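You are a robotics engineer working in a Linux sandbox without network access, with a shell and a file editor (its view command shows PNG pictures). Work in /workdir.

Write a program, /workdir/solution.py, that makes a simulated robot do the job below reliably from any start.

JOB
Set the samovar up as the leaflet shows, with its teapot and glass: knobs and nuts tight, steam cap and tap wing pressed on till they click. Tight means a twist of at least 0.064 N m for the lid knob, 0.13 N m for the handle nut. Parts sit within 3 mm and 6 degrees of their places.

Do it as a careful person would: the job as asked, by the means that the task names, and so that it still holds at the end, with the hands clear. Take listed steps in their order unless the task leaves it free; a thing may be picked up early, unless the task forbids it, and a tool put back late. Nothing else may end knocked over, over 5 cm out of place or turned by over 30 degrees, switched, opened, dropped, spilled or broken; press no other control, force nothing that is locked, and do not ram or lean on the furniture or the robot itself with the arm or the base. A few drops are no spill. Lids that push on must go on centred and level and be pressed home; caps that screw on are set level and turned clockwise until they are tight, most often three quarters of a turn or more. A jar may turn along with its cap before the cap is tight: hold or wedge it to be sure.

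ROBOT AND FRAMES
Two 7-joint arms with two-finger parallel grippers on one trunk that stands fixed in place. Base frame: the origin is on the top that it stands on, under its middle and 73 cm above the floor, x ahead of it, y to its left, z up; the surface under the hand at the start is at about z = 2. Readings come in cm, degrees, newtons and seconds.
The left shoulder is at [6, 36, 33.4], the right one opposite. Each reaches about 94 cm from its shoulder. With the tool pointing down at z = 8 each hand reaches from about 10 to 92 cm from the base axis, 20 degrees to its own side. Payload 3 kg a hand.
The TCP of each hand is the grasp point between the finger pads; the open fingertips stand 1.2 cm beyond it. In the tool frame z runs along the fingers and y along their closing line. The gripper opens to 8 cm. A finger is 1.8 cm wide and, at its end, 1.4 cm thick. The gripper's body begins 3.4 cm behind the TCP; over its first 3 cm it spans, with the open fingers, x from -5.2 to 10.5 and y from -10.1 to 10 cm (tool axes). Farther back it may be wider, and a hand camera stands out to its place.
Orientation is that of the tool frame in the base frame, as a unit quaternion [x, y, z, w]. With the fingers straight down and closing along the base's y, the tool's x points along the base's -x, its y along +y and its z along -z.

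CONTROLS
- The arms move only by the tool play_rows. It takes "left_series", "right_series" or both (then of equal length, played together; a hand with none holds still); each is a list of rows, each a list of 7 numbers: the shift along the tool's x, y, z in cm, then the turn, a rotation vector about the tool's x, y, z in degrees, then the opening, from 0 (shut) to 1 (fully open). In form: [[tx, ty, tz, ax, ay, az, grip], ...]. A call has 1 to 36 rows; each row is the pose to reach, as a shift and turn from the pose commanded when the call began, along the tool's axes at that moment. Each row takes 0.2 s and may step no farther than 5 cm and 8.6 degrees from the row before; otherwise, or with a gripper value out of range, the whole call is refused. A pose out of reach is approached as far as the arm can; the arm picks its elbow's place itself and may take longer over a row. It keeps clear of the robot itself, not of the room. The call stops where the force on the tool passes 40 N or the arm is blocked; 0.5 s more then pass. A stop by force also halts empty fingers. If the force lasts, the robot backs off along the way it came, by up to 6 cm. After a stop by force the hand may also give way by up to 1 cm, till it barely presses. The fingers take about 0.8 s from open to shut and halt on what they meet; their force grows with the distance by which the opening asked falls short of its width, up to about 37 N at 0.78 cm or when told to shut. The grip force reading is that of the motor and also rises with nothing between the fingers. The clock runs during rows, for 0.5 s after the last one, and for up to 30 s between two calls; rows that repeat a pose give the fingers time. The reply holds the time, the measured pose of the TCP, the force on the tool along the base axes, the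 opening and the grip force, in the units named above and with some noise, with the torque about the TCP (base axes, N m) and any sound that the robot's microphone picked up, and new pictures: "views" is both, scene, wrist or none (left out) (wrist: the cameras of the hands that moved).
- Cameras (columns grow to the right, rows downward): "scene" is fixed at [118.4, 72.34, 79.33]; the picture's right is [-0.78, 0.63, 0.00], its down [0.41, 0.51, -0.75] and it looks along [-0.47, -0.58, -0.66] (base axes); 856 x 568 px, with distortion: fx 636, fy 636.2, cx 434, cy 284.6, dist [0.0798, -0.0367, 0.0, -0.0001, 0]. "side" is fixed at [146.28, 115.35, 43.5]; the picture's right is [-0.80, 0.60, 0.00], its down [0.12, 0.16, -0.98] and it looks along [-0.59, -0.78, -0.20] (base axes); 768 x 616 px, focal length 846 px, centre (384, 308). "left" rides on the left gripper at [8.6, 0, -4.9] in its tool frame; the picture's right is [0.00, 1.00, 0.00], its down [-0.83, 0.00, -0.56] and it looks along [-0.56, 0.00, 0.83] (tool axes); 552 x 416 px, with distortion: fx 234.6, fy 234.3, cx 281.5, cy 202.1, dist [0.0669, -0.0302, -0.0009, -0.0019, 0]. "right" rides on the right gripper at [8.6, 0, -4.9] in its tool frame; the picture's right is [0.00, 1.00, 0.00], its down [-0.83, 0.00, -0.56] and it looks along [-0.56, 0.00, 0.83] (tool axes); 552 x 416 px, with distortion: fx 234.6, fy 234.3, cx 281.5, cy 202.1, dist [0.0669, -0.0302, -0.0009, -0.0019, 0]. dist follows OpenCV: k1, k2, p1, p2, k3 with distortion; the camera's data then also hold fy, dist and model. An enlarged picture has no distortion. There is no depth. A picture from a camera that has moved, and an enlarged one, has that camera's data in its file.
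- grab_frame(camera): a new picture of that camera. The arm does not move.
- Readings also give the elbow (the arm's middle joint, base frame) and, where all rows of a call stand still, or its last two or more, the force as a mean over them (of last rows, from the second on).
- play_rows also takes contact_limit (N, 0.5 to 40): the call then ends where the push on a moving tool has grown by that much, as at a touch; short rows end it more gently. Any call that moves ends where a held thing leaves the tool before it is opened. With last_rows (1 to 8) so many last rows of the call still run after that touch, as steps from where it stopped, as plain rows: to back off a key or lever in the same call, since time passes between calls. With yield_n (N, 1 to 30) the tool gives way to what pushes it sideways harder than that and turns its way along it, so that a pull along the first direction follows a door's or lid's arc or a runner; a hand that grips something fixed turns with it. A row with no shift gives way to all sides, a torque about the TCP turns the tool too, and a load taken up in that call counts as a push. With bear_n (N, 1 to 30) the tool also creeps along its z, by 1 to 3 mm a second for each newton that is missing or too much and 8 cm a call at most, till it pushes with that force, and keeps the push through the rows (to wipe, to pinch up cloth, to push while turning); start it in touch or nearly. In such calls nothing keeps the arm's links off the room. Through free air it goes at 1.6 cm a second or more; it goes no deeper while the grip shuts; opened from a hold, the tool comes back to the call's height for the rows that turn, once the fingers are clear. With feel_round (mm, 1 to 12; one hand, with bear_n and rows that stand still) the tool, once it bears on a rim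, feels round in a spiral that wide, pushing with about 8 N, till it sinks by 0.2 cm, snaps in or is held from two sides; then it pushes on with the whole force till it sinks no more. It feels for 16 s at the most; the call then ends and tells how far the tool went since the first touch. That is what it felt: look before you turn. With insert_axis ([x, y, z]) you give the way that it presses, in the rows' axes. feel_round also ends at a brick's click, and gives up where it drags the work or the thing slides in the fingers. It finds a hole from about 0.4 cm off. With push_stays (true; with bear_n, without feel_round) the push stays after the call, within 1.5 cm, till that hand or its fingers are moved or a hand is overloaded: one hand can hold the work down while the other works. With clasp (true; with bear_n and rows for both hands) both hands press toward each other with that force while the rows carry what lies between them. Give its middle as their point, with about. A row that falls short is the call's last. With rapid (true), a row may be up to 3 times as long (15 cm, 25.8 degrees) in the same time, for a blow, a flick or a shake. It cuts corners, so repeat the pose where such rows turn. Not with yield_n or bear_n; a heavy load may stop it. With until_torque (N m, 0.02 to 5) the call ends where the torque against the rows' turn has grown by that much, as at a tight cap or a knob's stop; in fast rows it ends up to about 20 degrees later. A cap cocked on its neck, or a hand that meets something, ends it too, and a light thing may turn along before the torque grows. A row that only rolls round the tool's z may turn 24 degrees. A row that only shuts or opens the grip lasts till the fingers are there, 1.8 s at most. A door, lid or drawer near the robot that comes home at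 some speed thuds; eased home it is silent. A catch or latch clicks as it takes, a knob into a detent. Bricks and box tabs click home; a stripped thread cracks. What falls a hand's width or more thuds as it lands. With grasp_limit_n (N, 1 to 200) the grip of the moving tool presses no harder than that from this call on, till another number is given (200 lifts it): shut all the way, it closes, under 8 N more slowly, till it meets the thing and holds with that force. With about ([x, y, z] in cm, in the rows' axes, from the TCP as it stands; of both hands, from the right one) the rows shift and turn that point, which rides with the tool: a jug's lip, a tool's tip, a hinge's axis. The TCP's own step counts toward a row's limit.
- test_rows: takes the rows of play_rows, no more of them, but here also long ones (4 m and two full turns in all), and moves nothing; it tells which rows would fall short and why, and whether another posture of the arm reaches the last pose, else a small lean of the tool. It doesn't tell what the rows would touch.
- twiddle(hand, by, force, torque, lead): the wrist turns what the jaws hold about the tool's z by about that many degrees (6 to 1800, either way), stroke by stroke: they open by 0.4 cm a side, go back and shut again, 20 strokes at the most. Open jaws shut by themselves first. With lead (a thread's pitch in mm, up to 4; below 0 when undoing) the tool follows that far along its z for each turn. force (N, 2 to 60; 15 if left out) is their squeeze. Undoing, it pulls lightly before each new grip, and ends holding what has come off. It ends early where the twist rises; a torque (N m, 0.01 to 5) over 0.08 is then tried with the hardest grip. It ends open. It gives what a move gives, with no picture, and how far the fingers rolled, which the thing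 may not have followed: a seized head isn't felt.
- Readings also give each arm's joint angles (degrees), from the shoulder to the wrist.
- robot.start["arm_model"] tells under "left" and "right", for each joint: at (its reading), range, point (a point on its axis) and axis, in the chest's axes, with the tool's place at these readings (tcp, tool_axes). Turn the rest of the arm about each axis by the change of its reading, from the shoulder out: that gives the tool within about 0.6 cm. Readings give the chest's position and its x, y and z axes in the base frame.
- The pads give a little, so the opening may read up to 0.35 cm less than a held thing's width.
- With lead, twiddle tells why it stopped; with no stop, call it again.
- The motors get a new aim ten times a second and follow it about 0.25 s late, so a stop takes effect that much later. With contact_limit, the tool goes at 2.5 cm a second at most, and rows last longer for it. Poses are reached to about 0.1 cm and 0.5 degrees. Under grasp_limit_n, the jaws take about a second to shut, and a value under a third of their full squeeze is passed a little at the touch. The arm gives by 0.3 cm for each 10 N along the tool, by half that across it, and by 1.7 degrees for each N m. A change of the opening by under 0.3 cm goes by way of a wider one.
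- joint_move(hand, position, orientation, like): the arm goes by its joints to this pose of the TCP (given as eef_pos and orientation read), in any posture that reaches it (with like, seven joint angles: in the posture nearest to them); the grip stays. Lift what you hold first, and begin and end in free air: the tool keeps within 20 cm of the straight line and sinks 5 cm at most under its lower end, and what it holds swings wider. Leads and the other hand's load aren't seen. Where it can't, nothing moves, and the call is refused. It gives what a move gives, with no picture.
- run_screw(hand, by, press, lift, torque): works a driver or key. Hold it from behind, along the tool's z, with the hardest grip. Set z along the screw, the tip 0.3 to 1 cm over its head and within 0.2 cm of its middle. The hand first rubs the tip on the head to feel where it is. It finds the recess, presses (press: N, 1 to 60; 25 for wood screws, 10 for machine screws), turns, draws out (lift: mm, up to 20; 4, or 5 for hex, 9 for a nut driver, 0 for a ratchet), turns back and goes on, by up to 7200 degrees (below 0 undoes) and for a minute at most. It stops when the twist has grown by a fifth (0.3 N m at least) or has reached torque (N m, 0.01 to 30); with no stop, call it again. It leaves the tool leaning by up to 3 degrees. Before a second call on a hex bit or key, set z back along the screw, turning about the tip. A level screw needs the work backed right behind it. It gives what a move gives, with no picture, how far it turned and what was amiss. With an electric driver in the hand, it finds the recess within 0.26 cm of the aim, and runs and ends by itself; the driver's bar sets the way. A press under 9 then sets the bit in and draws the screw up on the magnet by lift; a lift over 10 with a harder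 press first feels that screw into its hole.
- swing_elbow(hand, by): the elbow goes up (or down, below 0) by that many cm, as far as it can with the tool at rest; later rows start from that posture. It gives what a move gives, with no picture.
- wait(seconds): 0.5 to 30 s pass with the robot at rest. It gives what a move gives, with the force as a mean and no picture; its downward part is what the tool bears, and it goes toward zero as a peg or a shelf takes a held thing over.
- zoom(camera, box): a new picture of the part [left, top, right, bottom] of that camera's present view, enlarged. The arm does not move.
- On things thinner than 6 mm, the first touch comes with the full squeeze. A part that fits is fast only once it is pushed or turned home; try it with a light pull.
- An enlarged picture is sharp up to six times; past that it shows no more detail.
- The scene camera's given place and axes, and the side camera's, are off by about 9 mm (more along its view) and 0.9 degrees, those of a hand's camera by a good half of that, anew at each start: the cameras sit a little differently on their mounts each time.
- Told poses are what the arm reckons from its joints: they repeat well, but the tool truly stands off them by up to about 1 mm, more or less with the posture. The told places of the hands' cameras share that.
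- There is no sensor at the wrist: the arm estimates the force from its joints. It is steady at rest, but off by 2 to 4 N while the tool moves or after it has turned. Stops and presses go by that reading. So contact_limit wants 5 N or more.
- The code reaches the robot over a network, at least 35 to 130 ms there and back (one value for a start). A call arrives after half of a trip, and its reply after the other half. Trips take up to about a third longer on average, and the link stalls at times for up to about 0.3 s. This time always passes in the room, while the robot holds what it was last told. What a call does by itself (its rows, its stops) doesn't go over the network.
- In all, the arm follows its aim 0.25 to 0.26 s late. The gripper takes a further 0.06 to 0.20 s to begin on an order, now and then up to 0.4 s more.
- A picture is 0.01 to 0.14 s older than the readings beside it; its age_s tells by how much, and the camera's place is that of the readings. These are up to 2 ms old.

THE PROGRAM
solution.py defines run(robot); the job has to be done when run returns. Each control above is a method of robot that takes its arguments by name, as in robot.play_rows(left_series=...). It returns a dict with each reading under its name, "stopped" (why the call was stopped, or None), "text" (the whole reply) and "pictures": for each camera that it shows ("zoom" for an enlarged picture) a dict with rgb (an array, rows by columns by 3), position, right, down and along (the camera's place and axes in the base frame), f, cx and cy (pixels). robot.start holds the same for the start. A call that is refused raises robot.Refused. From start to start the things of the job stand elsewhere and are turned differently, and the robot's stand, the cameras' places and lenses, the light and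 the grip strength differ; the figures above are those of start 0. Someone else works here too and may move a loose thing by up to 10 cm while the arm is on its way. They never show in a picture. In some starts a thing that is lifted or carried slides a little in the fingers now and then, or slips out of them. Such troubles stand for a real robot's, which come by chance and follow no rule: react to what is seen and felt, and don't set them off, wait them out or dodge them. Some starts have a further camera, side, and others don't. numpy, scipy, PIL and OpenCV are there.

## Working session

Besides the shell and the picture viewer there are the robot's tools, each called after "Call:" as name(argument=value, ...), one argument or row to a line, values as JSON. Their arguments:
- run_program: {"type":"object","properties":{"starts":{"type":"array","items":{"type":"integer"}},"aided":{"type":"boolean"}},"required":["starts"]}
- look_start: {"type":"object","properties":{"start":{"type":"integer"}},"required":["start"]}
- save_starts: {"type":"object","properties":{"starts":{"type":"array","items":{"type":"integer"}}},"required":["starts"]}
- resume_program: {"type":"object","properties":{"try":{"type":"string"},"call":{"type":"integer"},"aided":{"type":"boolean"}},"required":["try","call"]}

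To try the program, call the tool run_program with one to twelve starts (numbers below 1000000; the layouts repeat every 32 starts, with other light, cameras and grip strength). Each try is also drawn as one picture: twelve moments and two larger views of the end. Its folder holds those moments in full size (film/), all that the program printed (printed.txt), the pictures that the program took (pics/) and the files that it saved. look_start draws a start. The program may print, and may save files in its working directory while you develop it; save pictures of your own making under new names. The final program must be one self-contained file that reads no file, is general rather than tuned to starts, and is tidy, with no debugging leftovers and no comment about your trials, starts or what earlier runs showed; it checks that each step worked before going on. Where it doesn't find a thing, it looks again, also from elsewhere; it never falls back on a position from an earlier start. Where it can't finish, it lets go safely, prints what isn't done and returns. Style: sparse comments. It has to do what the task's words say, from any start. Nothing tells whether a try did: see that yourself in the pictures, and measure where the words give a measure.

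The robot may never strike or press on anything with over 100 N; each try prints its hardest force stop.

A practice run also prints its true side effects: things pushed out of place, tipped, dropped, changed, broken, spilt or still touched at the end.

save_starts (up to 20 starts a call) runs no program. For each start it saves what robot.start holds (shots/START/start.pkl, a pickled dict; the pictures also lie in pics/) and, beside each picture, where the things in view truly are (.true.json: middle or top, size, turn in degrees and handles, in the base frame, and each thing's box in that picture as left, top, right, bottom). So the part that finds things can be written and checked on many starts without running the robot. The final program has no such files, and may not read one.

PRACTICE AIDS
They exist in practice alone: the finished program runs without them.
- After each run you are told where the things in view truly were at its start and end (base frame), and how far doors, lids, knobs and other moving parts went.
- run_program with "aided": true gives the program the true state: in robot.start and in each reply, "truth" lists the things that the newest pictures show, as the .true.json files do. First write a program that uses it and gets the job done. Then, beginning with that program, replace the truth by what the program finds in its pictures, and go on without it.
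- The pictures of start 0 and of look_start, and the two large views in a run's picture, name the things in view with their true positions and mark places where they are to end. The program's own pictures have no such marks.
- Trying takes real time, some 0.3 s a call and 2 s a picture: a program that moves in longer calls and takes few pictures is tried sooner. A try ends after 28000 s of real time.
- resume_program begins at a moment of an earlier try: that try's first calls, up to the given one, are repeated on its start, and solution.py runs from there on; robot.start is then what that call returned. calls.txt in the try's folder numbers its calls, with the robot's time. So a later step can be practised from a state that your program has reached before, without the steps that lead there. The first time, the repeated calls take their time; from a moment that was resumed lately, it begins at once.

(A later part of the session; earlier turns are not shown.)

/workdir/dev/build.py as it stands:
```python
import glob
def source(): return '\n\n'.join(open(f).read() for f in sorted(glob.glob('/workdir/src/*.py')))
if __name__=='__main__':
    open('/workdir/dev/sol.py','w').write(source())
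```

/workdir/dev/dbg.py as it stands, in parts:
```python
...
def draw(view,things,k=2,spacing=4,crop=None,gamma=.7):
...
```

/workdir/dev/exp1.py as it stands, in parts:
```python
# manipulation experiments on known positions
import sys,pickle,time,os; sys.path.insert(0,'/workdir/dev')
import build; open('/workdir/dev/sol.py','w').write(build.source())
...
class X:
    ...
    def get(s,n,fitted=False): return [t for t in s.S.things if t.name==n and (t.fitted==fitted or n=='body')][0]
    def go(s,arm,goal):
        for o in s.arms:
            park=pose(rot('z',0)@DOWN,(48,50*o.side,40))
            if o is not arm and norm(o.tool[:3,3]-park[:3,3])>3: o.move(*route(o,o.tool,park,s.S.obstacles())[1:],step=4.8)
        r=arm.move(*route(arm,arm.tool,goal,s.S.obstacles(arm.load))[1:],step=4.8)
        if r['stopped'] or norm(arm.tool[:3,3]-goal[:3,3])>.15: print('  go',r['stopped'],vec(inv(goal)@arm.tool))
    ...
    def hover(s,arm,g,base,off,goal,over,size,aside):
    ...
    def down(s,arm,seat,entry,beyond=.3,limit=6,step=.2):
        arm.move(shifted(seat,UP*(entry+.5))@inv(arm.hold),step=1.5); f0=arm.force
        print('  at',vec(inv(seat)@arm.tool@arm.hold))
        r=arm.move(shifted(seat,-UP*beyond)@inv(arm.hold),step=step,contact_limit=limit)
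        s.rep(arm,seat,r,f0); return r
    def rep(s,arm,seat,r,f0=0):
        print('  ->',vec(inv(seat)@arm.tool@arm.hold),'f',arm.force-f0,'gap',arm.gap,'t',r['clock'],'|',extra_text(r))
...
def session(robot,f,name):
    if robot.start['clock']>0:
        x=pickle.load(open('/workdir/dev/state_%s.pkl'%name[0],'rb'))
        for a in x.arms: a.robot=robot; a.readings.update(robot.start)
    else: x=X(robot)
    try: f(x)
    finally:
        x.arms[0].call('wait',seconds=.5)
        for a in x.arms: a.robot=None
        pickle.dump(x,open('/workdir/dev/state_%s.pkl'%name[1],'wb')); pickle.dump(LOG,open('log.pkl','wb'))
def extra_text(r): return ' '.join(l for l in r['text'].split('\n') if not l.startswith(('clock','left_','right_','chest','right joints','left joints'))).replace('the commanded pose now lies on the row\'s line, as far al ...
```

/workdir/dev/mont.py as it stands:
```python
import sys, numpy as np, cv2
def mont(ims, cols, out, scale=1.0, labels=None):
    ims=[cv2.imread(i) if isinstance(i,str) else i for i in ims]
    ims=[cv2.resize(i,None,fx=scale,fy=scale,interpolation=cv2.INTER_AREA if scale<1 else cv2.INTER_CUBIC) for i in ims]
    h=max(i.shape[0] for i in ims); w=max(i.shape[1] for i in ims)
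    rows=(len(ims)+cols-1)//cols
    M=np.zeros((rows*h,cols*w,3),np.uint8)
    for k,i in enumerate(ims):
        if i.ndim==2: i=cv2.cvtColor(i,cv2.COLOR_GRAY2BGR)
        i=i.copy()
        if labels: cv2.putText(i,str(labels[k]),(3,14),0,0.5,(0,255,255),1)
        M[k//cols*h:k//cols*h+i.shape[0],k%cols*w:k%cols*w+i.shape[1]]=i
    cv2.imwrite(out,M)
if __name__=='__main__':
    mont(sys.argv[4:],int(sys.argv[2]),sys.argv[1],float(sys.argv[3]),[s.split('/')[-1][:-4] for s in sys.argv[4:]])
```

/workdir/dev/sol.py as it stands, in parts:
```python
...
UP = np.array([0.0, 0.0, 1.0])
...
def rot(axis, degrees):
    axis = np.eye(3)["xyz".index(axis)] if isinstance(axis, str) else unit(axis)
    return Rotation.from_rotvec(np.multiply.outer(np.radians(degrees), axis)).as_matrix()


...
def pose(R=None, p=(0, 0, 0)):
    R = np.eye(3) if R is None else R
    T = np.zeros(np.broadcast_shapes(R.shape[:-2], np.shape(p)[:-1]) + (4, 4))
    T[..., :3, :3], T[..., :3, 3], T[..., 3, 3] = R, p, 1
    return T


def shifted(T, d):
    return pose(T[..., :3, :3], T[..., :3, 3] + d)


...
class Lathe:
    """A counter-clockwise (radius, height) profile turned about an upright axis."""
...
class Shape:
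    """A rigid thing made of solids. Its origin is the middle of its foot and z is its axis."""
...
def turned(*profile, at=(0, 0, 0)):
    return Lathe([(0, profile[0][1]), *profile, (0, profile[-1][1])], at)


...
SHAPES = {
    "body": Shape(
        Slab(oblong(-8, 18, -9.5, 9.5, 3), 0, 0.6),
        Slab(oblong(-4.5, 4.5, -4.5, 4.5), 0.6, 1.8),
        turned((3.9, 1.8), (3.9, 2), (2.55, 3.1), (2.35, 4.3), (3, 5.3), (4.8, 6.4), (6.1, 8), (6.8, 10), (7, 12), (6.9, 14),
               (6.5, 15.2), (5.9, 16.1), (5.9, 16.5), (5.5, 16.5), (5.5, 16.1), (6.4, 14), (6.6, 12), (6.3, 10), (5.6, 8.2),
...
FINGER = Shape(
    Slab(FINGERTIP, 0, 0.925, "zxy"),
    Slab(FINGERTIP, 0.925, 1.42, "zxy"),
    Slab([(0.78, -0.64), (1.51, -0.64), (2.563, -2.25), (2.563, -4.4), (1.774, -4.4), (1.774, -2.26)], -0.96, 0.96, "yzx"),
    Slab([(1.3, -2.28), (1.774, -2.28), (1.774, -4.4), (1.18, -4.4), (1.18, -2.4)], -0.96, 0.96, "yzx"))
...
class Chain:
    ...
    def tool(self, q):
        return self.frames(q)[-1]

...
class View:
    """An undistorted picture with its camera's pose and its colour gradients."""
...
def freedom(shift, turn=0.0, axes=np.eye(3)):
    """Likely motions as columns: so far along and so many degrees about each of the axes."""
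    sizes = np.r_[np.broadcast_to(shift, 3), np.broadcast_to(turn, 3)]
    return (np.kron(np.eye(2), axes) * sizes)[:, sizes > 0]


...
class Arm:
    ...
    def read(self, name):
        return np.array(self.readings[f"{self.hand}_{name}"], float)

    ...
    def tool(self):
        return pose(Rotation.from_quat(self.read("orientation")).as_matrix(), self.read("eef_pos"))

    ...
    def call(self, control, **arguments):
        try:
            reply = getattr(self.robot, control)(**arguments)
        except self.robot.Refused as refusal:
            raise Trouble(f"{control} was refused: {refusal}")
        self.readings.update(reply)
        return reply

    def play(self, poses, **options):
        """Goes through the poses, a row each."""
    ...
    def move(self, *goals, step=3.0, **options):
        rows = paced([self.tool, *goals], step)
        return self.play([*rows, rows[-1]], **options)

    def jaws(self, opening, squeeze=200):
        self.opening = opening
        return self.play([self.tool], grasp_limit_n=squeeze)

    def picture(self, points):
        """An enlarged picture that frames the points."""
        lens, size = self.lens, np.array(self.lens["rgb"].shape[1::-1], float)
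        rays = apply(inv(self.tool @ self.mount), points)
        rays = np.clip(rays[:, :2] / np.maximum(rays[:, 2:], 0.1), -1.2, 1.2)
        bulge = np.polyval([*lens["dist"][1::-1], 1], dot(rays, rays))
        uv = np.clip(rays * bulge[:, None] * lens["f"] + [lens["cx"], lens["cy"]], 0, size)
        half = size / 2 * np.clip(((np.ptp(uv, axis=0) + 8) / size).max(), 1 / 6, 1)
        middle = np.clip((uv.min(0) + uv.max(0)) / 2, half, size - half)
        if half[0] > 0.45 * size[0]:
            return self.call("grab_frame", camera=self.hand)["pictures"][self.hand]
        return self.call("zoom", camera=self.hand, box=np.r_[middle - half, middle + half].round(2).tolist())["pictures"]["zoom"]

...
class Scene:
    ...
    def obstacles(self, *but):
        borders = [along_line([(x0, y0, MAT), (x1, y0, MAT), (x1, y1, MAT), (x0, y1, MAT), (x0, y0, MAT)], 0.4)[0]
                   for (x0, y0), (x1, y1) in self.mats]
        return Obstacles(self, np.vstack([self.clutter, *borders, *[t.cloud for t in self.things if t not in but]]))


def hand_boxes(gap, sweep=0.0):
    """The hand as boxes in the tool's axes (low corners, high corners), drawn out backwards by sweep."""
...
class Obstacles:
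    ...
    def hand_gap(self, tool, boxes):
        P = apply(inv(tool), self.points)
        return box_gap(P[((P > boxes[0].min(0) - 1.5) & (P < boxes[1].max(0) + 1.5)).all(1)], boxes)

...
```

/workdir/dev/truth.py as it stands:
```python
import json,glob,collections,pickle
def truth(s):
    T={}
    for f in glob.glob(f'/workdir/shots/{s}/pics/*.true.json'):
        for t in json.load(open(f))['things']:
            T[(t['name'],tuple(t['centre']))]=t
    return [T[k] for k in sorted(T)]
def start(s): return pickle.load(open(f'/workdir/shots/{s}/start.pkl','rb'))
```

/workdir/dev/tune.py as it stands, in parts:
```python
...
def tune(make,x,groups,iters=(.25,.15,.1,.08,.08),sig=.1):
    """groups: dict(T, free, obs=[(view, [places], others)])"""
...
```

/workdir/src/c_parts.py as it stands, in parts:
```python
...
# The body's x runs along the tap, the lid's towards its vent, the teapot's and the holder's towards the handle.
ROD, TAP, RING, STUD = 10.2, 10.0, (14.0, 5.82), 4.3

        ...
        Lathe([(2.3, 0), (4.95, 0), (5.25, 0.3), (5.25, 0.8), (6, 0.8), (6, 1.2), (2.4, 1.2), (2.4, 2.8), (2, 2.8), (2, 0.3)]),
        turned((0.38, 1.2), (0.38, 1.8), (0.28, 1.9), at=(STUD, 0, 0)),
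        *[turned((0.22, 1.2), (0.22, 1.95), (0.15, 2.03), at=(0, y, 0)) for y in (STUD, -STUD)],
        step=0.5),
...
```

Call:
resume_program(
  try="007_start0",
  call=50,
  aided=true,
)

```text
start 0: the program ran to its end; ended at 114 s after 48 calls; force stops 2, the hardest at 42 N; side effects: samovar knob1 is still touched; picture: runs/008_start0/film.png
truly, at the start (base frame, cm): samovar body middle [56.9, 7.1, 10.4], turned 84.0 degrees; fire tube middle [67.2, -39.7, 9.5], turned 12.0 degrees; samovar lid middle [58.8, -25.2, 4.2], turned 107.0 degrees; handle grip middle [73.2, -17.0, 4.8], turned 94.0 degrees; handle grip middle [49.9, -11.7, 4.0], turned -42.0 degrees; samovar crown middle [83.1, 28.4, 4.7], turned -75.0 degrees; tap spindle middle [73.9, 5.6, 4.1], turned 99.0 degrees; small teapot middle [61.9, 43.0, 6.3], turned 2.0 degrees; tea strainer middle [46.7, 30.9, 4.2], turned -178.0 degrees; small teapot lid middle [81.2, 16.9, 3.6], turned -163.0 degrees; glass holder middle [85.7, 41.0, 4.6], turned 4.0 degrees; waisted tea glass middle [73.9, 35.2, 6.4], turned -166.0 degrees; lid knob middle [83.4, -9.5, 3.2], turned -57.0 degrees; handle nut middle [85.9, -38.5, 2.9], turned 165.0 degrees; lid knob middle [82.4, -28.0, 4.0], turned 68.0 degrees; handle nut middle [78.3, -2.3, 2.9], turned -45.0 degrees
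truly, at the end (base frame, cm): samovar body middle [56.9, 7.1, 10.4], turned 84.0 degrees; fire tube middle [51.9, 7.6, 15.3], turned 14.0 degrees; samovar lid middle [51.9, 7.6, 19.2], turned 82.0 degrees; handle grip middle [73.2, -17.0, 4.8], turned 93.0 degrees; handle grip middle [49.9, -11.7, 4.0], turned -42.0 degrees; samovar crown middle [83.1, 28.4, 4.7], turned -75.0 degrees; tap spindle middle [73.9, 5.6, 4.1], turned 99.0 degrees; small teapot middle [61.9, 43.0, 6.3], turned 2.0 degrees; tea strainer middle [46.7, 30.9, 4.2], turned -178.0 degrees; small teapot lid middle [81.2, 16.9, 3.6], turned -163.0 degrees; glass holder middle [85.7, 41.0, 4.6], turned 4.0 degrees; waisted tea glass middle [73.9, 35.2, 6.4], turned -166.0 degrees; lid knob middle [83.4, -9.5, 3.2], turned -57.0 degrees; handle nut middle [85.9, -38.5, 2.9], turned 165.0 degrees; lid knob middle [52.6, 11.8, 21.0], turned 171.0 degrees; handle nut middle [78.3, -2.3, 2.9], turned -45.0 degrees
 -5. 56. 23.]
  inhand [ 0.01 -0.02  1.92] was [0.05 0.   1.92] axis [-4.69  0.46] [-5.15  0.36] sup 0.64 gap 1.6 f [-0.2 -0.9 -0.4]
  base lid [ 0.   -0.04  0.03  0.    0.   -0.62] z 17.715 sup 0.53
  inhand [ 0.01 -0.01  1.92] was [0.05 0.   1.92] axis [-4.6   0.39] [-5.15  0.36] sup 0.69 gap 1.6 f [ 0.4 -1.3  1.1]
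  at [0.02 0.01 1.24 0.07 0.13 0.01]
  -> [-0.02  0.07  0.45  0.07  0.13  0.01] f [-0.9  1.7  0.2] gap 1.6 t 80.6 | stops so far: 2, the hardest at 42 N stopped in row 13 (left hand): the force on the tool changed by as much as was asked; 
  -> [-0.04 -0.01  0.34  0.07  0.13  0.01] f [ 1.2 -0.1 -0.2] gap 1.6 t 81.6 | stops so far: 2, the hardest at 42 N
  -> [-0.02 -0.01  0.2   0.07  0.13  0.01] f [ 1.5 -0.7  0.3] gap 1.6 t 82.5 | stops so far: 2, the hardest at 42 N
  -> [ 0.01 -0.04  0.18 -0.04  0.02  0.  ] f [1.3 0.8 4.2] gap 1.6 t 83.5 | stops so far: 2, the hardest at 42 N
  -> [ 0.01 -0.03  0.18 -0.16 -0.1  -0.  ] f [ 2.  -0.2  5.3] gap 1.6 t 84.4 | stops so far: 2, the hardest at 42 N
  -> [ 0.01 -0.03  0.17 -0.16 -0.1  -0.  ] f [ 1.2 -0.2  7.3] gap 1.6 t 85.4 | stops so far: 2, the hardest at 42 N
  -> [ 0.01 -0.03  0.07 -0.16 -0.21 -0.  ] f [-0.7  0.   9.4] gap 1.6 t 86.3 | heard: snap stops so far: 2, the hardest at 42 N
  -> [ 0.02 -0.03  0.07 -0.16 -0.21 -0.  ] f [-1.   0.1 11.2] gap 1.6 t 87.3 | stops so far: 2, the hardest at 42 N
  inhand [ 0.03 -0.01  1.9 ] was [ 0.03 -0.01  1.9 ] axis [-4.6   0.39] [-4.6   0.39] sup 0.0 gap 1.6 f [-2.2  0.5 11.8]
  check cap [ 0.   -0.01  0.07  0.02  0.02  0.  ] 0.73
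knob plan 2.33 0.3
  go None [-0.05  0.3  -0.21 -0.45 -0.15 -0.02]
 pick knob right d [ 0.02 -0.04 -0.06  0.    0.   -0.  ] z 2.736 sup 0.65
  err [-0.05 -0.01 -0.    0.36 -0.2   0.09] gap 1.79 f [ 1.5  0.1 -1.6] [ 1.8 -0.8 -1.3] None q [ 12.  63. -10.  62.  10.  55.  -6.]
  inhand [0.02 0.   2.14] was [ 0.05 -0.    2.19] axis [ 0.34 -0.15] [-0.21 -0.25] sup 0.71 gap 1.79 f [-1.5  0.4 -1.4]
  base lid [ 0.    0.05  0.05  0.    0.   -1.85] z 17.763 sup 0.64
  inhand [0.01 0.   2.15] was [ 0.05 -0.    2.19] axis [ 0.37 -0.14] [-0.21 -0.25] sup 0.66 gap 1.79 f [0.4 0.1 0.6]
  at [-0.01 -0.01  1.33 -0.15 -0.36  0.15]
  -> [-0.06 -0.    0.81  0.05  0.05  0.15] f [-1.  -1.5  1.7] gap 1.79 t 112.8 | stops so far: 2, the hardest at 42 N stopped in row 10 (right hand): the force on the tool changed by as much as was asked; 
  inhand [0.01 0.   2.14] was [0.02 0.   2.14] axis [ 0.57 -0.29] [ 0.37 -0.14] sup 0.66 gap 1.79 f [-0.2 -1.   1.2]
```

```bash
cd /workdir && head -14 runs/008_start0/printed.txt; sed -n 48,62p runs/008_start0/calls.txt; tail -2 runs/008_start0/calls.txt; ls runs/008_start0/film
```

```text
cap plan 2.48 1.1
 pick cap left d [ 0.08  0.07 -0.03  0.    0.    0.  ] z 1.973 sup 0.66
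  err [ 0.04 -0.01 -0.08 -0.32 -0.16  0.47] gap 1.6 f [-1.6 -2.2 -1.2] [-1.6 -2.5 -0.9] None q [20. 72.  2. 48. -5. 56. 23.]
  inhand [ 0.01 -0.02  1.92] was [0.05 0.   1.92] axis [-4.69  0.46] [-5.15  0.36] sup 0.64 gap 1.6 f [-0.2 -0.9 -0.4]
  base lid [ 0.   -0.04  0.03  0.    0.   -0.62] z 17.715 sup 0.53
  inhand [ 0.01 -0.01  1.92] was [0.05 0.   1.92] axis [-4.6   0.39] [-5.15  0.36] sup 0.69 gap 1.6 f [ 0.4 -1.3  1.1]
  at [0.02 0.01 1.24 0.07 0.13 0.01]
  -> [-0.02  0.07  0.45  0.07  0.13  0.01] f [-0.9  1.7  0.2] gap 1.6 t 80.6 | stops so far: 2, the hardest at 42 N stopped in row 13 (left hand): the force on the tool changed by as much as was asked; 
  -> [-0.04 -0.01  0.34  0.07  0.13  0.01] f [ 1.2 -0.1 -0.2] gap 1.6 t 81.6 | stops so far: 2, the hardest at 42 N
  -> [-0.02 -0.01  0.2   0.07  0.13  0.01] f [ 1.5 -0.7  0.3] gap 1.6 t 82.5 | stops so far: 2, the hardest at 42 N
  -> [ 0.01 -0.04  0.18 -0.04  0.02  0.  ] f [1.3 0.8 4.2] gap 1.6 t 83.5 | stops so far: 2, the hardest at 42 N
  -> [ 0.01 -0.03  0.18 -0.16 -0.1  -0.  ] f [ 2.  -0.2  5.3] gap 1.6 t 84.4 | stops so far: 2, the hardest at 42 N
  -> [ 0.01 -0.03  0.17 -0.16 -0.1  -0.  ] f [ 1.2 -0.2  7.3] gap 1.6 t 85.4 | stops so far: 2, the hardest at 42 N
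  -> [ 0.01 -0.03  0.07 -0.16 -0.21 -0.  ] f [-0.7  0.   9.4] gap 1.6 t 86.3 | heard: snap stops so far: 2, the hardest at 42 N
48 55.2 s play_rows
49 55.2 s zoom
50 56.3 s wait
51 60.8 s play_rows
52 64.4 s play_rows
53 64.4 s zoom
54 66.0 s play_rows
55 66.0 s zoom
56 67.6 s play_rows
57 68.6 s play_rows
58 70.1 s play_rows
59 70.2 s zoom
60 71.2 s play_rows
61 73.6 s play_rows
62 73.7 s zoom
97 112.9 s zoom
98 113.9 s wait
00_0s.png
01_11s.png
02_18s.png
03_29s.png
04_43s.png
05_61s.png
06_66s.png
07_76s.png
08_87s.png
09_100s.png
10_106s.png
11_114s.png
```

View /workdir/runs/008_start0/film.png

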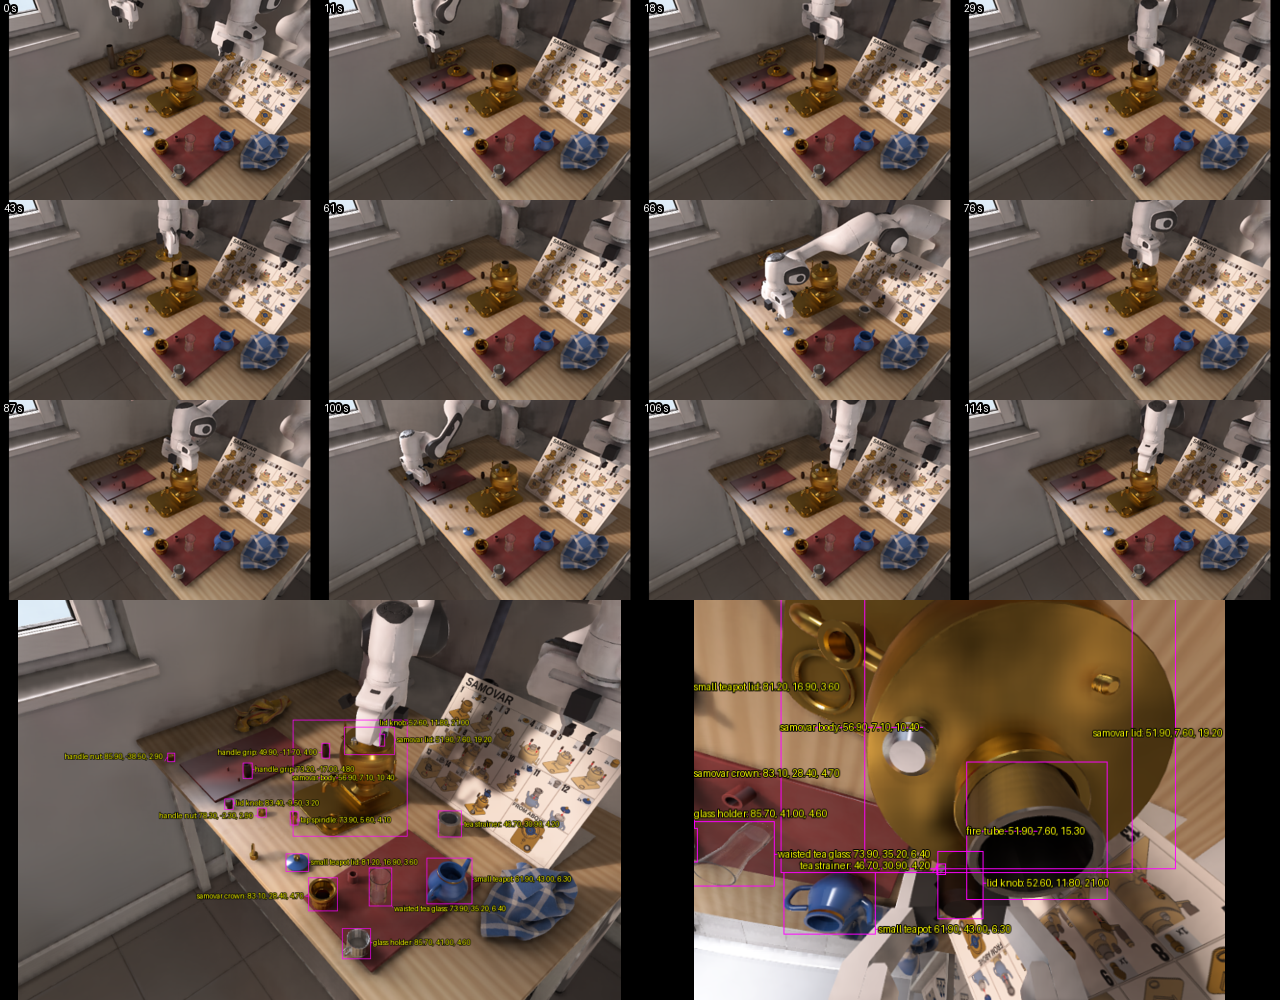

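```bash
cd /workdir && sed -i "s/(48,50\*o.side,40)/(48,50,40) if o.side>0 else (42,-36,38)/" dev/exp1.py && sed -i "s/'right joints','left joints')/'right joints','left joints','stops so')/" dev/exp1.py && cat > solution.py <<'E'
import sys; sys.path.insert(0,'/workdir/dev')
from exp1 import *
def f(x):
    t,arm,g,seat,nom=x.cur
    T0=arm.tool
    def tr():
        r=arm.call('grab_frame',camera='scene'); print([q for q in r['truth'] if 'knob' in str(q) and q['centre'][2]>10])
    tr()
    r=arm.call('twiddle',hand=arm.hand,by=60,force=20,torque=.09,lead=1.5); x.rep(arm,seat,r); print([k for k in r if 'left' not in k and 'right' not in k]); tr()
    arm.opening=arm.gap; arm.move(pose(T0[:3,:3],arm.tool[:3,3]))
    r=arm.call('twiddle',hand=arm.hand,by=200,force=20,torque=.09,lead=1.5); x.rep(arm,seat,r); tr()
def run(robot): session(robot,f,'bc')
E
```

```text
(no output)
```

Call:
resume_program(
  try="008_start0",
  call=98,
  aided=true,
)

```text
start 0: the program ran to its end; ended at 150 s after 7 calls; force stops 2, the hardest at 42 N; side effects: none; picture: runs/009_start0/film.png
truly, at the start (base frame, cm): samovar body middle [56.9, 7.1, 10.4], turned 84.0 degrees; fire tube middle [67.2, -39.7, 9.5], turned 12.0 degrees; samovar lid middle [58.8, -25.2, 4.2], turned 107.0 degrees; handle grip middle [73.2, -17.0, 4.8], turned 94.0 degrees; handle grip middle [49.9, -11.7, 4.0], turned -42.0 degrees; samovar crown middle [83.1, 28.4, 4.7], turned -75.0 degrees; tap spindle middle [73.9, 5.6, 4.1], turned 99.0 degrees; small teapot middle [61.9, 43.0, 6.3], turned 2.0 degrees; tea strainer middle [46.7, 30.9, 4.2], turned -178.0 degrees; small teapot lid middle [81.2, 16.9, 3.6], turned -163.0 degrees; glass holder middle [85.7,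 41.0, 4.6], turned 4.0 degrees; waisted tea glass middle [73.9, 35.2, 6.4], turned -166.0 degrees; lid knob middle [83.4, -9.5, 3.2], turned -57.0 degrees; handle nut middle [85.9, -38.5, 2.9], turned 165.0 degrees; lid knob middle [82.4, -28.0, 4.0], turned 68.0 degrees; handle nut middle [78.3, -2.3, 2.9], turned -45.0 degrees
truly, at the end (base frame, cm): samovar body middle [56.7, 7.3, 10.4], turned 85.0 degrees; fire tube middle [51.7, 7.8, 15.3], turned 30.0 degrees; samovar lid middle [51.7, 7.7, 19.2], turned 82.0 degrees; handle grip middle [73.2, -17.0, 4.8], turned 93.0 degrees; handle grip middle [49.9, -11.7, 4.0], turned -42.0 degrees; samovar crown middle [83.1, 28.4, 4.7], turned -75.0 degrees; tap spindle middle [73.9, 5.6, 4.1], turned 99.0 degrees; small teapot middle [61.9, 43.0, 6.3], turned 2.0 degrees; tea strainer middle [46.8, 31.3, 4.2], turned -178.0 degrees; small teapot lid middle [81.2, 16.9, 3.6], turned -163.0 degrees; glass holder middle [85.7, 41.0, 4.6], turned 4.0 degrees; waisted tea glass middle [73.9, 35.2, 6.4], turned -166.0 degrees; lid knob middle [83.4, -9.5, 3.2], turned -57.0 degrees; handle nut middle [85.9, -38.5, 2.9], turned 165.0 degrees; lid knob middle [43.9, 30.2, 3.0], turned 38.0 degrees; handle nut middle [78.3, -2.3, 2.9], turned -45.0 degrees
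[{'name': 'lid knob', 'centre': [52.6, 11.8, 21.0], 'size': [1.9, 1.9, 2.4], 'yaw': 171.0, 'tilt': 1, 'foot_top_z': [19.8, 22.2]}]
  -> [ -0.02   0.     0.8   -0.4    0.39 -59.92] f [-0.3 -0.5  1.2] gap 2.91 t 120.1 | fingers rolled: 60.0 strokes: 1
['stopped', 'text', 'clock', 'chest position', 'chest axes', 'stops so far', 'fingers rolled', 'strokes', 'truth', 'pictures']
[{'name': 'lid knob', 'centre': [52.3, 11.4, 20.3], 'size': [1.9, 1.9, 2.4], 'yaw': 130.0, 'tilt': 48, 'foot_top_z': [18.5, 22.1]}]
  -> [  -0.07   -1.12    0.93   -1.63   -0.26 -156.89] f [-1.7  0.7 -0.4] gap 0.0 t 149.3 | heard: thud fingers rolled: 170.0 strokes: 2 stopped: the grip shut on nothing
[]
```

```bash
cd /workdir && cat >> dev/dbg.py <<'E'
def logview(p):
    v=View(p,p['camera']); v.fingers=[(FINGER,f) for f in p['fingers']]; v.things=[(SHAPES[n],T) for n,T in p['things']]; v.tag=p['tag']+' '+' '.join(n for n,T in p['things']); return v
def loadlog(run): return pickle.load(open(glob.glob('/workdir/runs/%03d_*/log.pkl'%int(run))[0],'rb'))
E
cat > dev/show.py <<'E'
from dbg import *
L=loadlog(sys.argv[1])
if len(sys.argv)==2: print(' | '.join('%d %s %s'%(i,p['tag'],p['things'][0][0] if p['things'] else '') for i,p in enumerate(L)))
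else:
    I=eval('np.r_[%s]'%sys.argv[2]); k=float(sys.argv[3]) if len(sys.argv)>3 else 1; V=[logview(L[i]) for i in I]
    mont([draw(v,v.things,k,9) for v in V],min(len(V),int(3.1/k)),'/workdir/v/a.png',labels=['%d %s'%(i,v.tag) for i,v in zip(I,V)])
E
cd dev; python3 show.py 8; python3 show.py 8 3,4,11:15
```

```text
0 pick cap | 1 pick cap | 2 hand cap | 3 base lid | 4 base lid | 5 hand cap | 6 hand cap | 7 check cap | 8 pick knob | 9 pick knob | 10 hand knob | 11 base lid | 12 base lid | 13 hand knob | 14 hand knob
```

View /workdir/v/a.png

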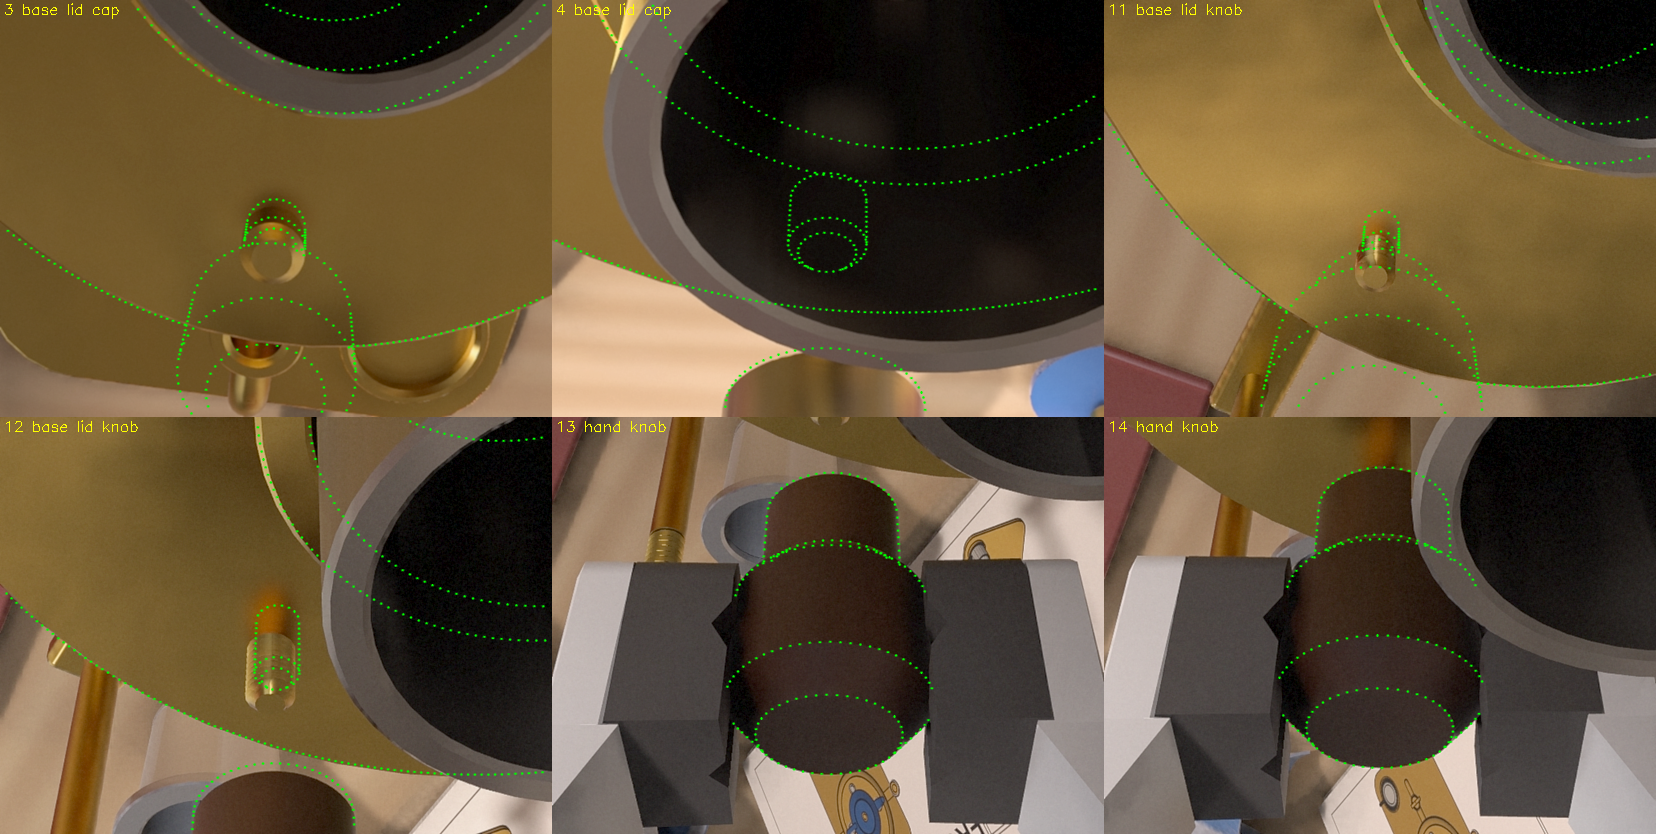

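```bash
cd /workdir/dev && cat > m9.py <<'E'
from tune import *
L=loadlog(8); L7=loadlog(7)
def make(x):
    a,b,c,d,e,f,g,h=x
    return Shape(Lathe([(2.3, 0), (4.95, 0), (5.25, 0.3), (5.25, 0.8), (6, 0.8), (6, 1.2), (2.4, 1.2), (2.4, 2.8), (2, 2.8), (2, 0.3)]),
        turned((b, 1.2), (b, c-.1), (g, c), at=(a, 0, 0)),
        *[turned((e, 1.2), (e, f-.1), (h, f), at=(0, y, 0)) for y in (d, -d)],step=.5)
x=[4.5,.4,1.9,4.5,.25,2.0,.3,.15]
G=[]
tube=(SHAPES['tube'],pose(p=(51.9,7.6,7.8)))
for ps,o in (([L[3]],[tube]),([L[11],L[12]],[tube]),([p for p in L7 if p['tag']=='pick' and p['things'][0][0]=='lid'],[]),([p for p in L7 if p['tag']=='hand' and p['things'][0][0]=='lid'][:1],[])):
    V=[logview(p) for p in ps]; G.append(dict(T=V[0].things[0][1],free=freedom([.05,.05,.03],[0,0,1]),obs=[(v,[np.eye(4)],o) for v in V]))
x=tune(make,x,G,(.15,.1,.08,.08)); S=make(x)
mont([draw(o[0],[(S,g['T'])],1,7) for g in G for o in g['obs']],3,'../v/a.png')
E
python3 m9.py
```

```text
0.15 0.576 [4.431, 0.402, 1.901, 4.59, 0.231, 1.999, 0.243, 0.199]
0.1 0.593 [4.433, 0.408, 1.896, 4.624, 0.242, 2.054, 0.249, 0.151]
0.08 0.589 [4.433, 0.408, 1.896, 4.613, 0.246, 2.046, 0.249, 0.142]
0.08 0.588 [4.433, 0.409, 1.895, 4.612, 0.247, 2.044, 0.249, 0.143]
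```

View /workdir/v/a.png

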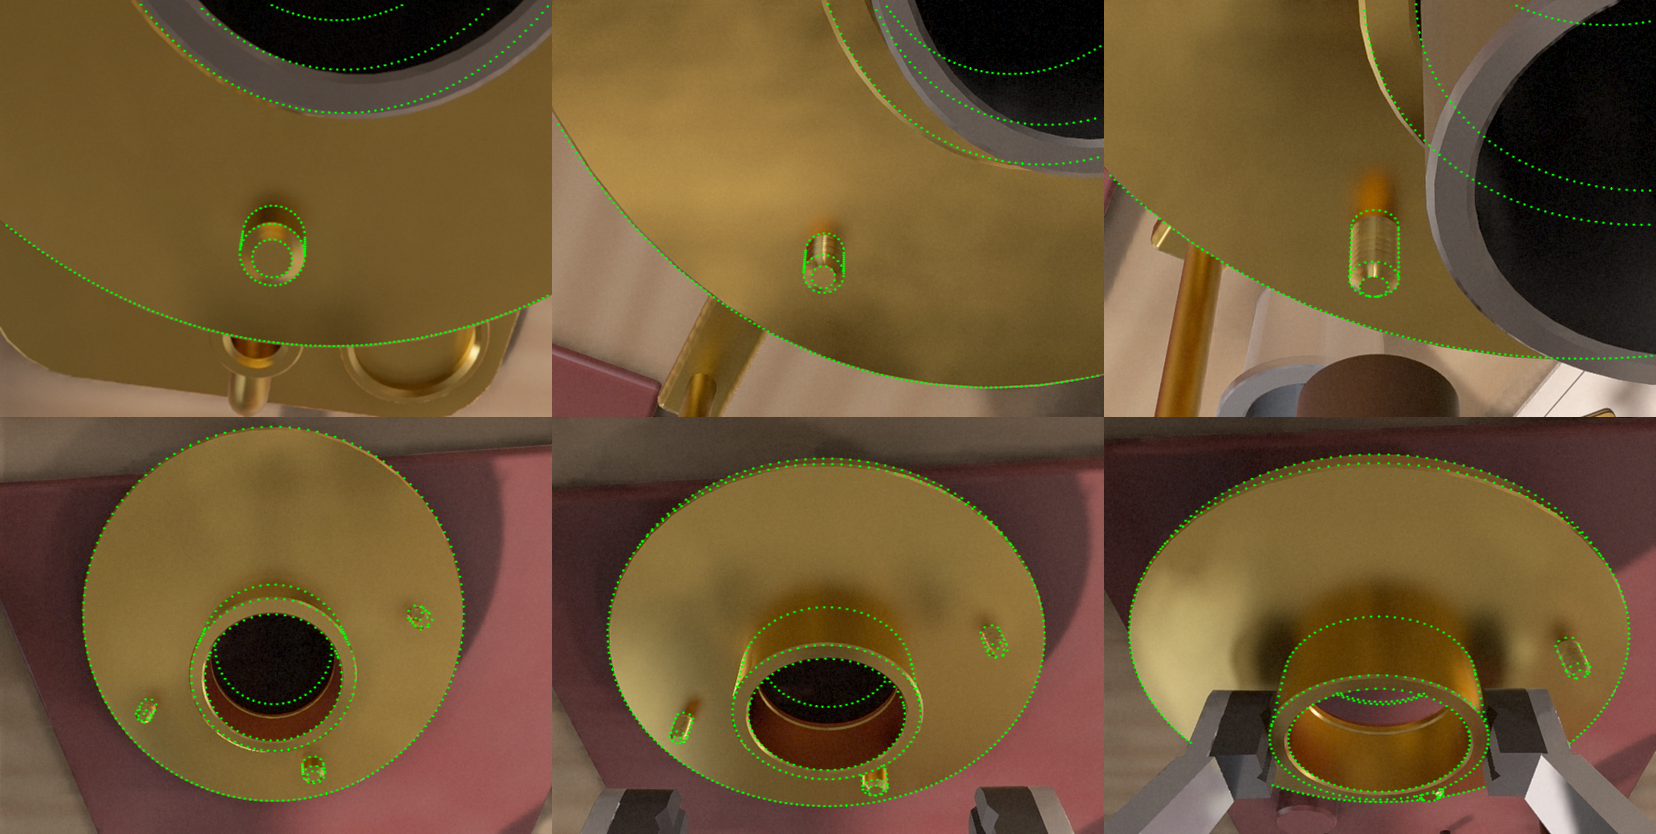

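```bash
cd /workdir && python3 - <<'E'
s=open('src/c_parts.py').read()
s=s.replace("ROD, TAP, RING, STUD = 10.2, 10.0, (14.0, 5.82), 4.3","ROD, TAP, RING, VENT, STUD = 10.2, 10.0, (14.0, 5.82), 4.4, 4.6")
s=s.replace("Lathe([(2.3, 0), (4.95, 0), (5.25, 0.3), (5.25, 0.8), (6, 0.8), (6, 1.2), (2.4, 1.2), (2.4, 2.8), (2, 2.8), (2, 0.3)])","Lathe([(2.2, 0.8), (4.9, 0.8), (4.9, 0), (5.25, 0.3), (5.25, 0.8), (6, 0.8), (6, 1.2), (2.4, 1.2), (2.4, 2.8), (2, 2.8), (2, 1)])")
s=s.replace("turned((0.38, 1.2), (0.38, 1.8), (0.28, 1.9), at=(STUD, 0, 0))","turned((0.4, 1.2), (0.4, 1.77), (0.25, 1.9), at=(VENT, 0, 0))")
s=s.replace("turned((0.22, 1.2), (0.22, 1.95), (0.15, 2.03), at","turned((0.25, 1.2), (0.25, 1.94), (0.14, 2.04), at")
open('src/c_parts.py','w').write(s)
s=open('dev/exp1.py').read()
s=s.replace("        for a in x.arms: a.robot=robot; a.readings.update(robot.start)\n","        for a in x.arms: a.robot=robot; a.readings.update(robot.start)\n        for t in x.S.things: t.shape=SHAPES[t.name]\n")
open('dev/exp1.py','w').write(s)
E
cat > solution.py <<'E'
import sys; sys.path.insert(0,'/workdir/dev')
from exp1 import *
def f(x):
    t,arm,g,seat,nom=x.cur
    arm.move(shifted(arm.tool,UP*2)); lid=x.get('lid',True); off=pose(p=(0,STUD,1.2))
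    seat=x.hover(arm,g,lid,off,pose(seat[:3,:3],(lid.T@off)[:3,3]),2.5,(1.5,.3),5)
    x.down(arm,seat,.8,.3,step=.1)
    T0=arm.tool
    def tr():
        r=arm.call('grab_frame',camera='scene'); print([(q['centre'],q['yaw'],q['tilt']) for q in r['truth'] if ('knob' in str(q) or 'samovar lid' in str(q)) and q['centre'][2]>10])
    tr()
    r=arm.play([arm.tool]*4,bear_n=5); x.rep(arm,seat,r)
    for k in range(4):
        r=arm.call('twiddle',hand=arm.hand,by=60,force=20,torque=.09,lead=1.0); x.rep(arm,seat,r); tr()
        arm.opening=arm.gap; arm.move(pose(T0[:3,:3],arm.tool[:3,3]))
    x.cur=t,arm,g,seat,nom; x.T0=T0
def run(robot): session(robot,f,'bc')
E
```

```text
(no output)
```

Call:
resume_program(
  try="008_start0",
  call=98,
  aided=true,
)

```text
start 0: the program ran to its end; ended at 163 s after 24 calls; force stops 0; side effects: none; picture: runs/010_start0/film.png
truly, at the start (base frame, cm): samovar body middle [56.9, 7.1, 10.4], turned 84.0 degrees; fire tube middle [67.2, -39.7, 9.5], turned 12.0 degrees; samovar lid middle [58.8, -25.2, 4.2], turned 107.0 degrees; handle grip middle [73.2, -17.0, 4.8], turned 94.0 degrees; handle grip middle [49.9, -11.7, 4.0], turned -42.0 degrees; samovar crown middle [83.1, 28.4, 4.7], turned -75.0 degrees; tap spindle middle [73.9, 5.6, 4.1], turned 99.0 degrees; small teapot middle [61.9, 43.0, 6.3], turned 2.0 degrees; tea strainer middle [46.7, 30.9, 4.2], turned -178.0 degrees; small teapot lid middle [81.2, 16.9, 3.6], turned -163.0 degrees; glass holder middle [85.7, 41.0, 4.6], turned 4.0 degrees; waisted tea glass middle [73.9, 35.2, 6.4], turned -166.0 degrees; lid knob middle [83.4, -9.5, 3.2], turned -57.0 degrees; handle nut middle [85.9, -38.5, 2.9], turned 165.0 degrees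; lid knob middle [82.4, -28.0, 4.0], turned 68.0 degrees; handle nut middle [78.3, -2.3, 2.9], turned -45.0 degrees
truly, at the end (base frame, cm): samovar body middle [56.9, 7.1, 10.4], turned 84.0 degrees; fire tube middle [51.9, 7.6, 15.3], turned 14.0 degrees; samovar lid middle [51.9, 7.7, 19.2], turned 81.0 degrees; handle grip middle [73.2, -17.0, 4.8], turned 93.0 degrees; handle grip middle [49.9, -11.7, 4.0], turned -42.0 degrees; samovar crown middle [83.1, 28.4, 4.7], turned -75.0 degrees; tap spindle middle [73.9, 5.6, 4.1], turned 99.0 degrees; small teapot middle [61.9, 43.0, 6.3], turned 2.0 degrees; tea strainer middle [46.7, 30.9, 4.2], turned -178.0 degrees; small teapot lid middle [81.2, 16.9, 3.6], turned -163.0 degrees; glass holder middle [85.7, 41.0, 4.6], turned 4.0 degrees; waisted tea glass middle [73.9, 35.2, 6.4], turned -166.0 degrees; lid knob middle [83.4, -9.5, 3.2], turned -57.0 degrees; handle nut middle [85.9, -38.5, 2.9], turned 165.0 degrees; lid knob middle [52.6, 12.2, 20.4], turned -70.0 degrees; handle nut middle [78.3, -2.3, 2.9], turned -45.0 degrees
  base lid [-0.11 -0.   -0.03  0.    0.    0.64] z 17.729 sup 0.7
  inhand [0.02 0.   2.14] was [0.02 0.   2.14] axis [ 0.55 -0.13] [ 0.37 -0.14] sup 0.67 gap 1.79 f [-1.3 -1.1  1.9]
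  at [ 0.04 -0.04  1.32 -0.21  0.02 -0.24]
  -> [-0.05 -0.    0.28 -0.21  0.02 -0.24] f [ 0.3  1.7 -2.2] gap 1.79 t 124.4 | stopped in row 16 (right hand): the force on the tool changed by as much as was asked; 
[([51.9, 7.6, 19.2], 82.0, 0), ([52.6, 12.1, 20.5], 171.0, 0)]
  -> [-0.05 -0.01  0.27 -0.21  0.02 -0.24] f [-1.7 -1.6  5.3] gap 1.79 t 125.8 | 
  -> [ -0.13  -0.02  -0.07  -0.21   0.34 -59.94] f [-0.9  1.5 -1.8] gap 2.91 t 131.9 | fingers rolled: 60.0 strokes: 1
[([51.9, 7.6, 19.2], 82.0, 0), ([52.6, 12.1, 20.4], 111.0, 0)]
  -> [ -0.15  -0.03  -0.05  -0.69   0.45 -60.04] f [-0.5  0.3 -2. ] gap 2.93 t 141.1 | fingers rolled: 60.0 strokes: 1
[([51.9, 7.6, 19.2], 82.0, 0), ([52.5, 12.2, 20.4], 51.0, 0)]
  -> [ -0.18  -0.02  -0.05  -0.63   0.29 -60.3 ] f [-0.2  1.  -2.1] gap 2.91 t 150.4 | fingers rolled: 60.0 strokes: 1
[([51.9, 7.7, 19.2], 81.0, 0), ([52.6, 12.2, 20.4], -10.0, 0)]
  -> [ -0.18  -0.07  -0.14  -0.69   0.45 -60.3 ] f [ 0.7  0.3 -0.8] gap 2.93 t 159.7 | fingers rolled: 60.0 strokes: 1
[([51.9, 7.7, 19.2], 81.0, 0), ([52.6, 12.2, 20.4], -70.0, 0)]
```

```bash
cd /workdir && tail -1 runs/010_start0/calls.txt && cat > solution.py <<'E'
import sys; sys.path.insert(0,'/workdir/dev')
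from exp1 import *
def f(x):
    t,arm,g,seat,nom=x.cur; T0=x.T0
    def tr():
        r=arm.call('grab_frame',camera='scene'); print([(q['centre'],q['yaw'],q['tilt']) for q in r['truth'] if ('knob' in str(q) or 'samovar lid' in str(q)) and q['centre'][2]>10])
    O=x.S.obstacles(t)
    print([(a,round(O.hand_gap(T0@pose(rot('z',a)),hand_boxes(2.9)),2)) for a in range(-30,100,10)])
    T0=shifted(T0,-UP*.1)@pose(rot('z',-5))
    for k in range(12):
        arm.opening=2.6; arm.move(T0)
        arm.jaws(0,8); t0=arm.readings['clock']; tq=arm.read('wrist_torque')
        r=arm.play([arm.tool@pose(rot('z',a)) for a in np.arange(10,71,10.)],until_torque=.04); x.rep(arm,seat,r); print('   tq',tq*100,arm.read('wrist_torque')*100); tr()
        arm.jaws(2.6)
        if r['stopped']: break
    for k in range(2):
        arm.opening=2.6; arm.move(T0)
        r=arm.call('twiddle',hand=arm.hand,by=70,force=20,torque=.09,lead=1.0); x.rep(arm,seat,r); tr()
def run(robot): session(robot,f,'cd')
E
```

```text
122 163.3 s wait
```

Call:
resume_program(
  try="010_start0",
  call=122,
  aided=true,
)

```text
start 0: the program ran to its end; ended at 188 s after 12 calls; force stops 0; side effects: none; picture: runs/011_start0/film.png
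truly, at the start (base frame, cm): samovar body middle [56.9, 7.1, 10.4], turned 84.0 degrees; fire tube middle [67.2, -39.7, 9.5], turned 12.0 degrees; samovar lid middle [58.8, -25.2, 4.2], turned 107.0 degrees; handle grip middle [73.2, -17.0, 4.8], turned 94.0 degrees; handle grip middle [49.9, -11.7, 4.0], turned -42.0 degrees; samovar crown middle [83.1, 28.4, 4.7], turned -75.0 degrees; tap spindle middle [73.9, 5.6, 4.1], turned 99.0 degrees; small teapot middle [61.9, 43.0, 6.3], turned 2.0 degrees; tea strainer middle [46.7, 30.9, 4.2], turned -178.0 degrees; small teapot lid middle [81.2, 16.9, 3.6], turned -163.0 degrees; glass holder middle [85.7, 41.0, 4.6], turned 4.0 degrees; waisted tea glass middle [73.9, 35.2, 6.4], turned -166.0 degrees; lid knob middle [83.4, -9.5, 3.2], turned -57.0 degrees; handle nut middle [85.9, -38.5, 2.9], turned 165.0 degrees; lid knob middle [82.4, -28.0, 4.0], turned 68.0 degrees; handle nut middle [78.3, -2.3, 2.9], turned -45.0 degrees
truly, at the end (base frame, cm): samovar body middle [56.9, 7.1, 10.4], turned 84.0 degrees; fire tube middle [51.9, 7.6, 15.3], turned 14.0 degrees; samovar lid middle [51.9, 7.6, 19.2], turned 82.0 degrees; handle grip middle [73.2, -17.0, 4.8], turned 93.0 degrees; handle grip middle [49.9, -11.7, 4.0], turned -42.0 degrees; samovar crown middle [83.1, 28.4, 4.7], turned -75.0 degrees; tap spindle middle [73.9, 5.6, 4.1], turned 99.0 degrees; small teapot middle [61.9, 43.0, 6.3], turned 2.0 degrees; tea strainer middle [46.7, 30.9, 4.2], turned -178.0 degrees; small teapot lid middle [81.2, 16.9, 3.6], turned -163.0 degrees; glass holder middle [85.7, 41.0, 4.6], turned 4.0 degrees; waisted tea glass middle [73.9, 35.2, 6.4], turned -166.0 degrees; lid knob middle [83.4, -9.5, 3.2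], turned -57.0 degrees; handle nut middle [85.9, -38.5, 2.9], turned 165.0 degrees; lid knob middle [52.5, 12.2, 20.4], turned 142.0 degrees; handle nut middle [78.3, -2.3, 2.9], turned -45.0 degrees
[(-30, np.float64(0.0)), (-20, np.float64(0.0)), (-10, np.float64(0.22)), (0, np.float64(0.69)), (10, np.float64(1.03)), (20, np.float64(1.2)), (30, np.float64(1.2)), (40, np.float64(1.2)), (50, np.float64(1.06)), (60, np.float64(0.73)), (70, np.float64(0.27)), (80, np.float64(0.0)), (90, np.float64(0.0))]
  -> [-0.1   0.01  0.13 -0.38 -0.01 -5.01] f [ 0.4 -0.5  0.1] gap 1.84 t 166.9 | stopped in row 3 (right hand): the torque grew by the amount asked; the commanded pose is now the measured one
   tq [-24. -10. -24.] [10.  5. 12.]
[([51.9, 7.7, 19.2], 81.0, 0), ([52.6, 12.2, 20.4], -79.0, 0)]
  -> [ -0.08  -0.01   0.12  -0.7    0.21 -65.22] f [ 0.6  0.6 -1. ] gap 2.93 t 176.4 | fingers rolled: 70.0 strokes: 2
[([51.9, 7.7, 19.2], 81.0, 0), ([52.6, 12.2, 20.4], -149.0, 0)]
  -> [ -0.08   0.     0.21  -0.48   0.37 -65.22] f [ 0.3 -0.3 -1.4] gap 2.91 t 186.4 | fingers rolled: 70.0 strokes: 2
[([51.9, 7.6, 19.2], 82.0, 0), ([52.5, 12.2, 20.4], 142.0, 0)]
```

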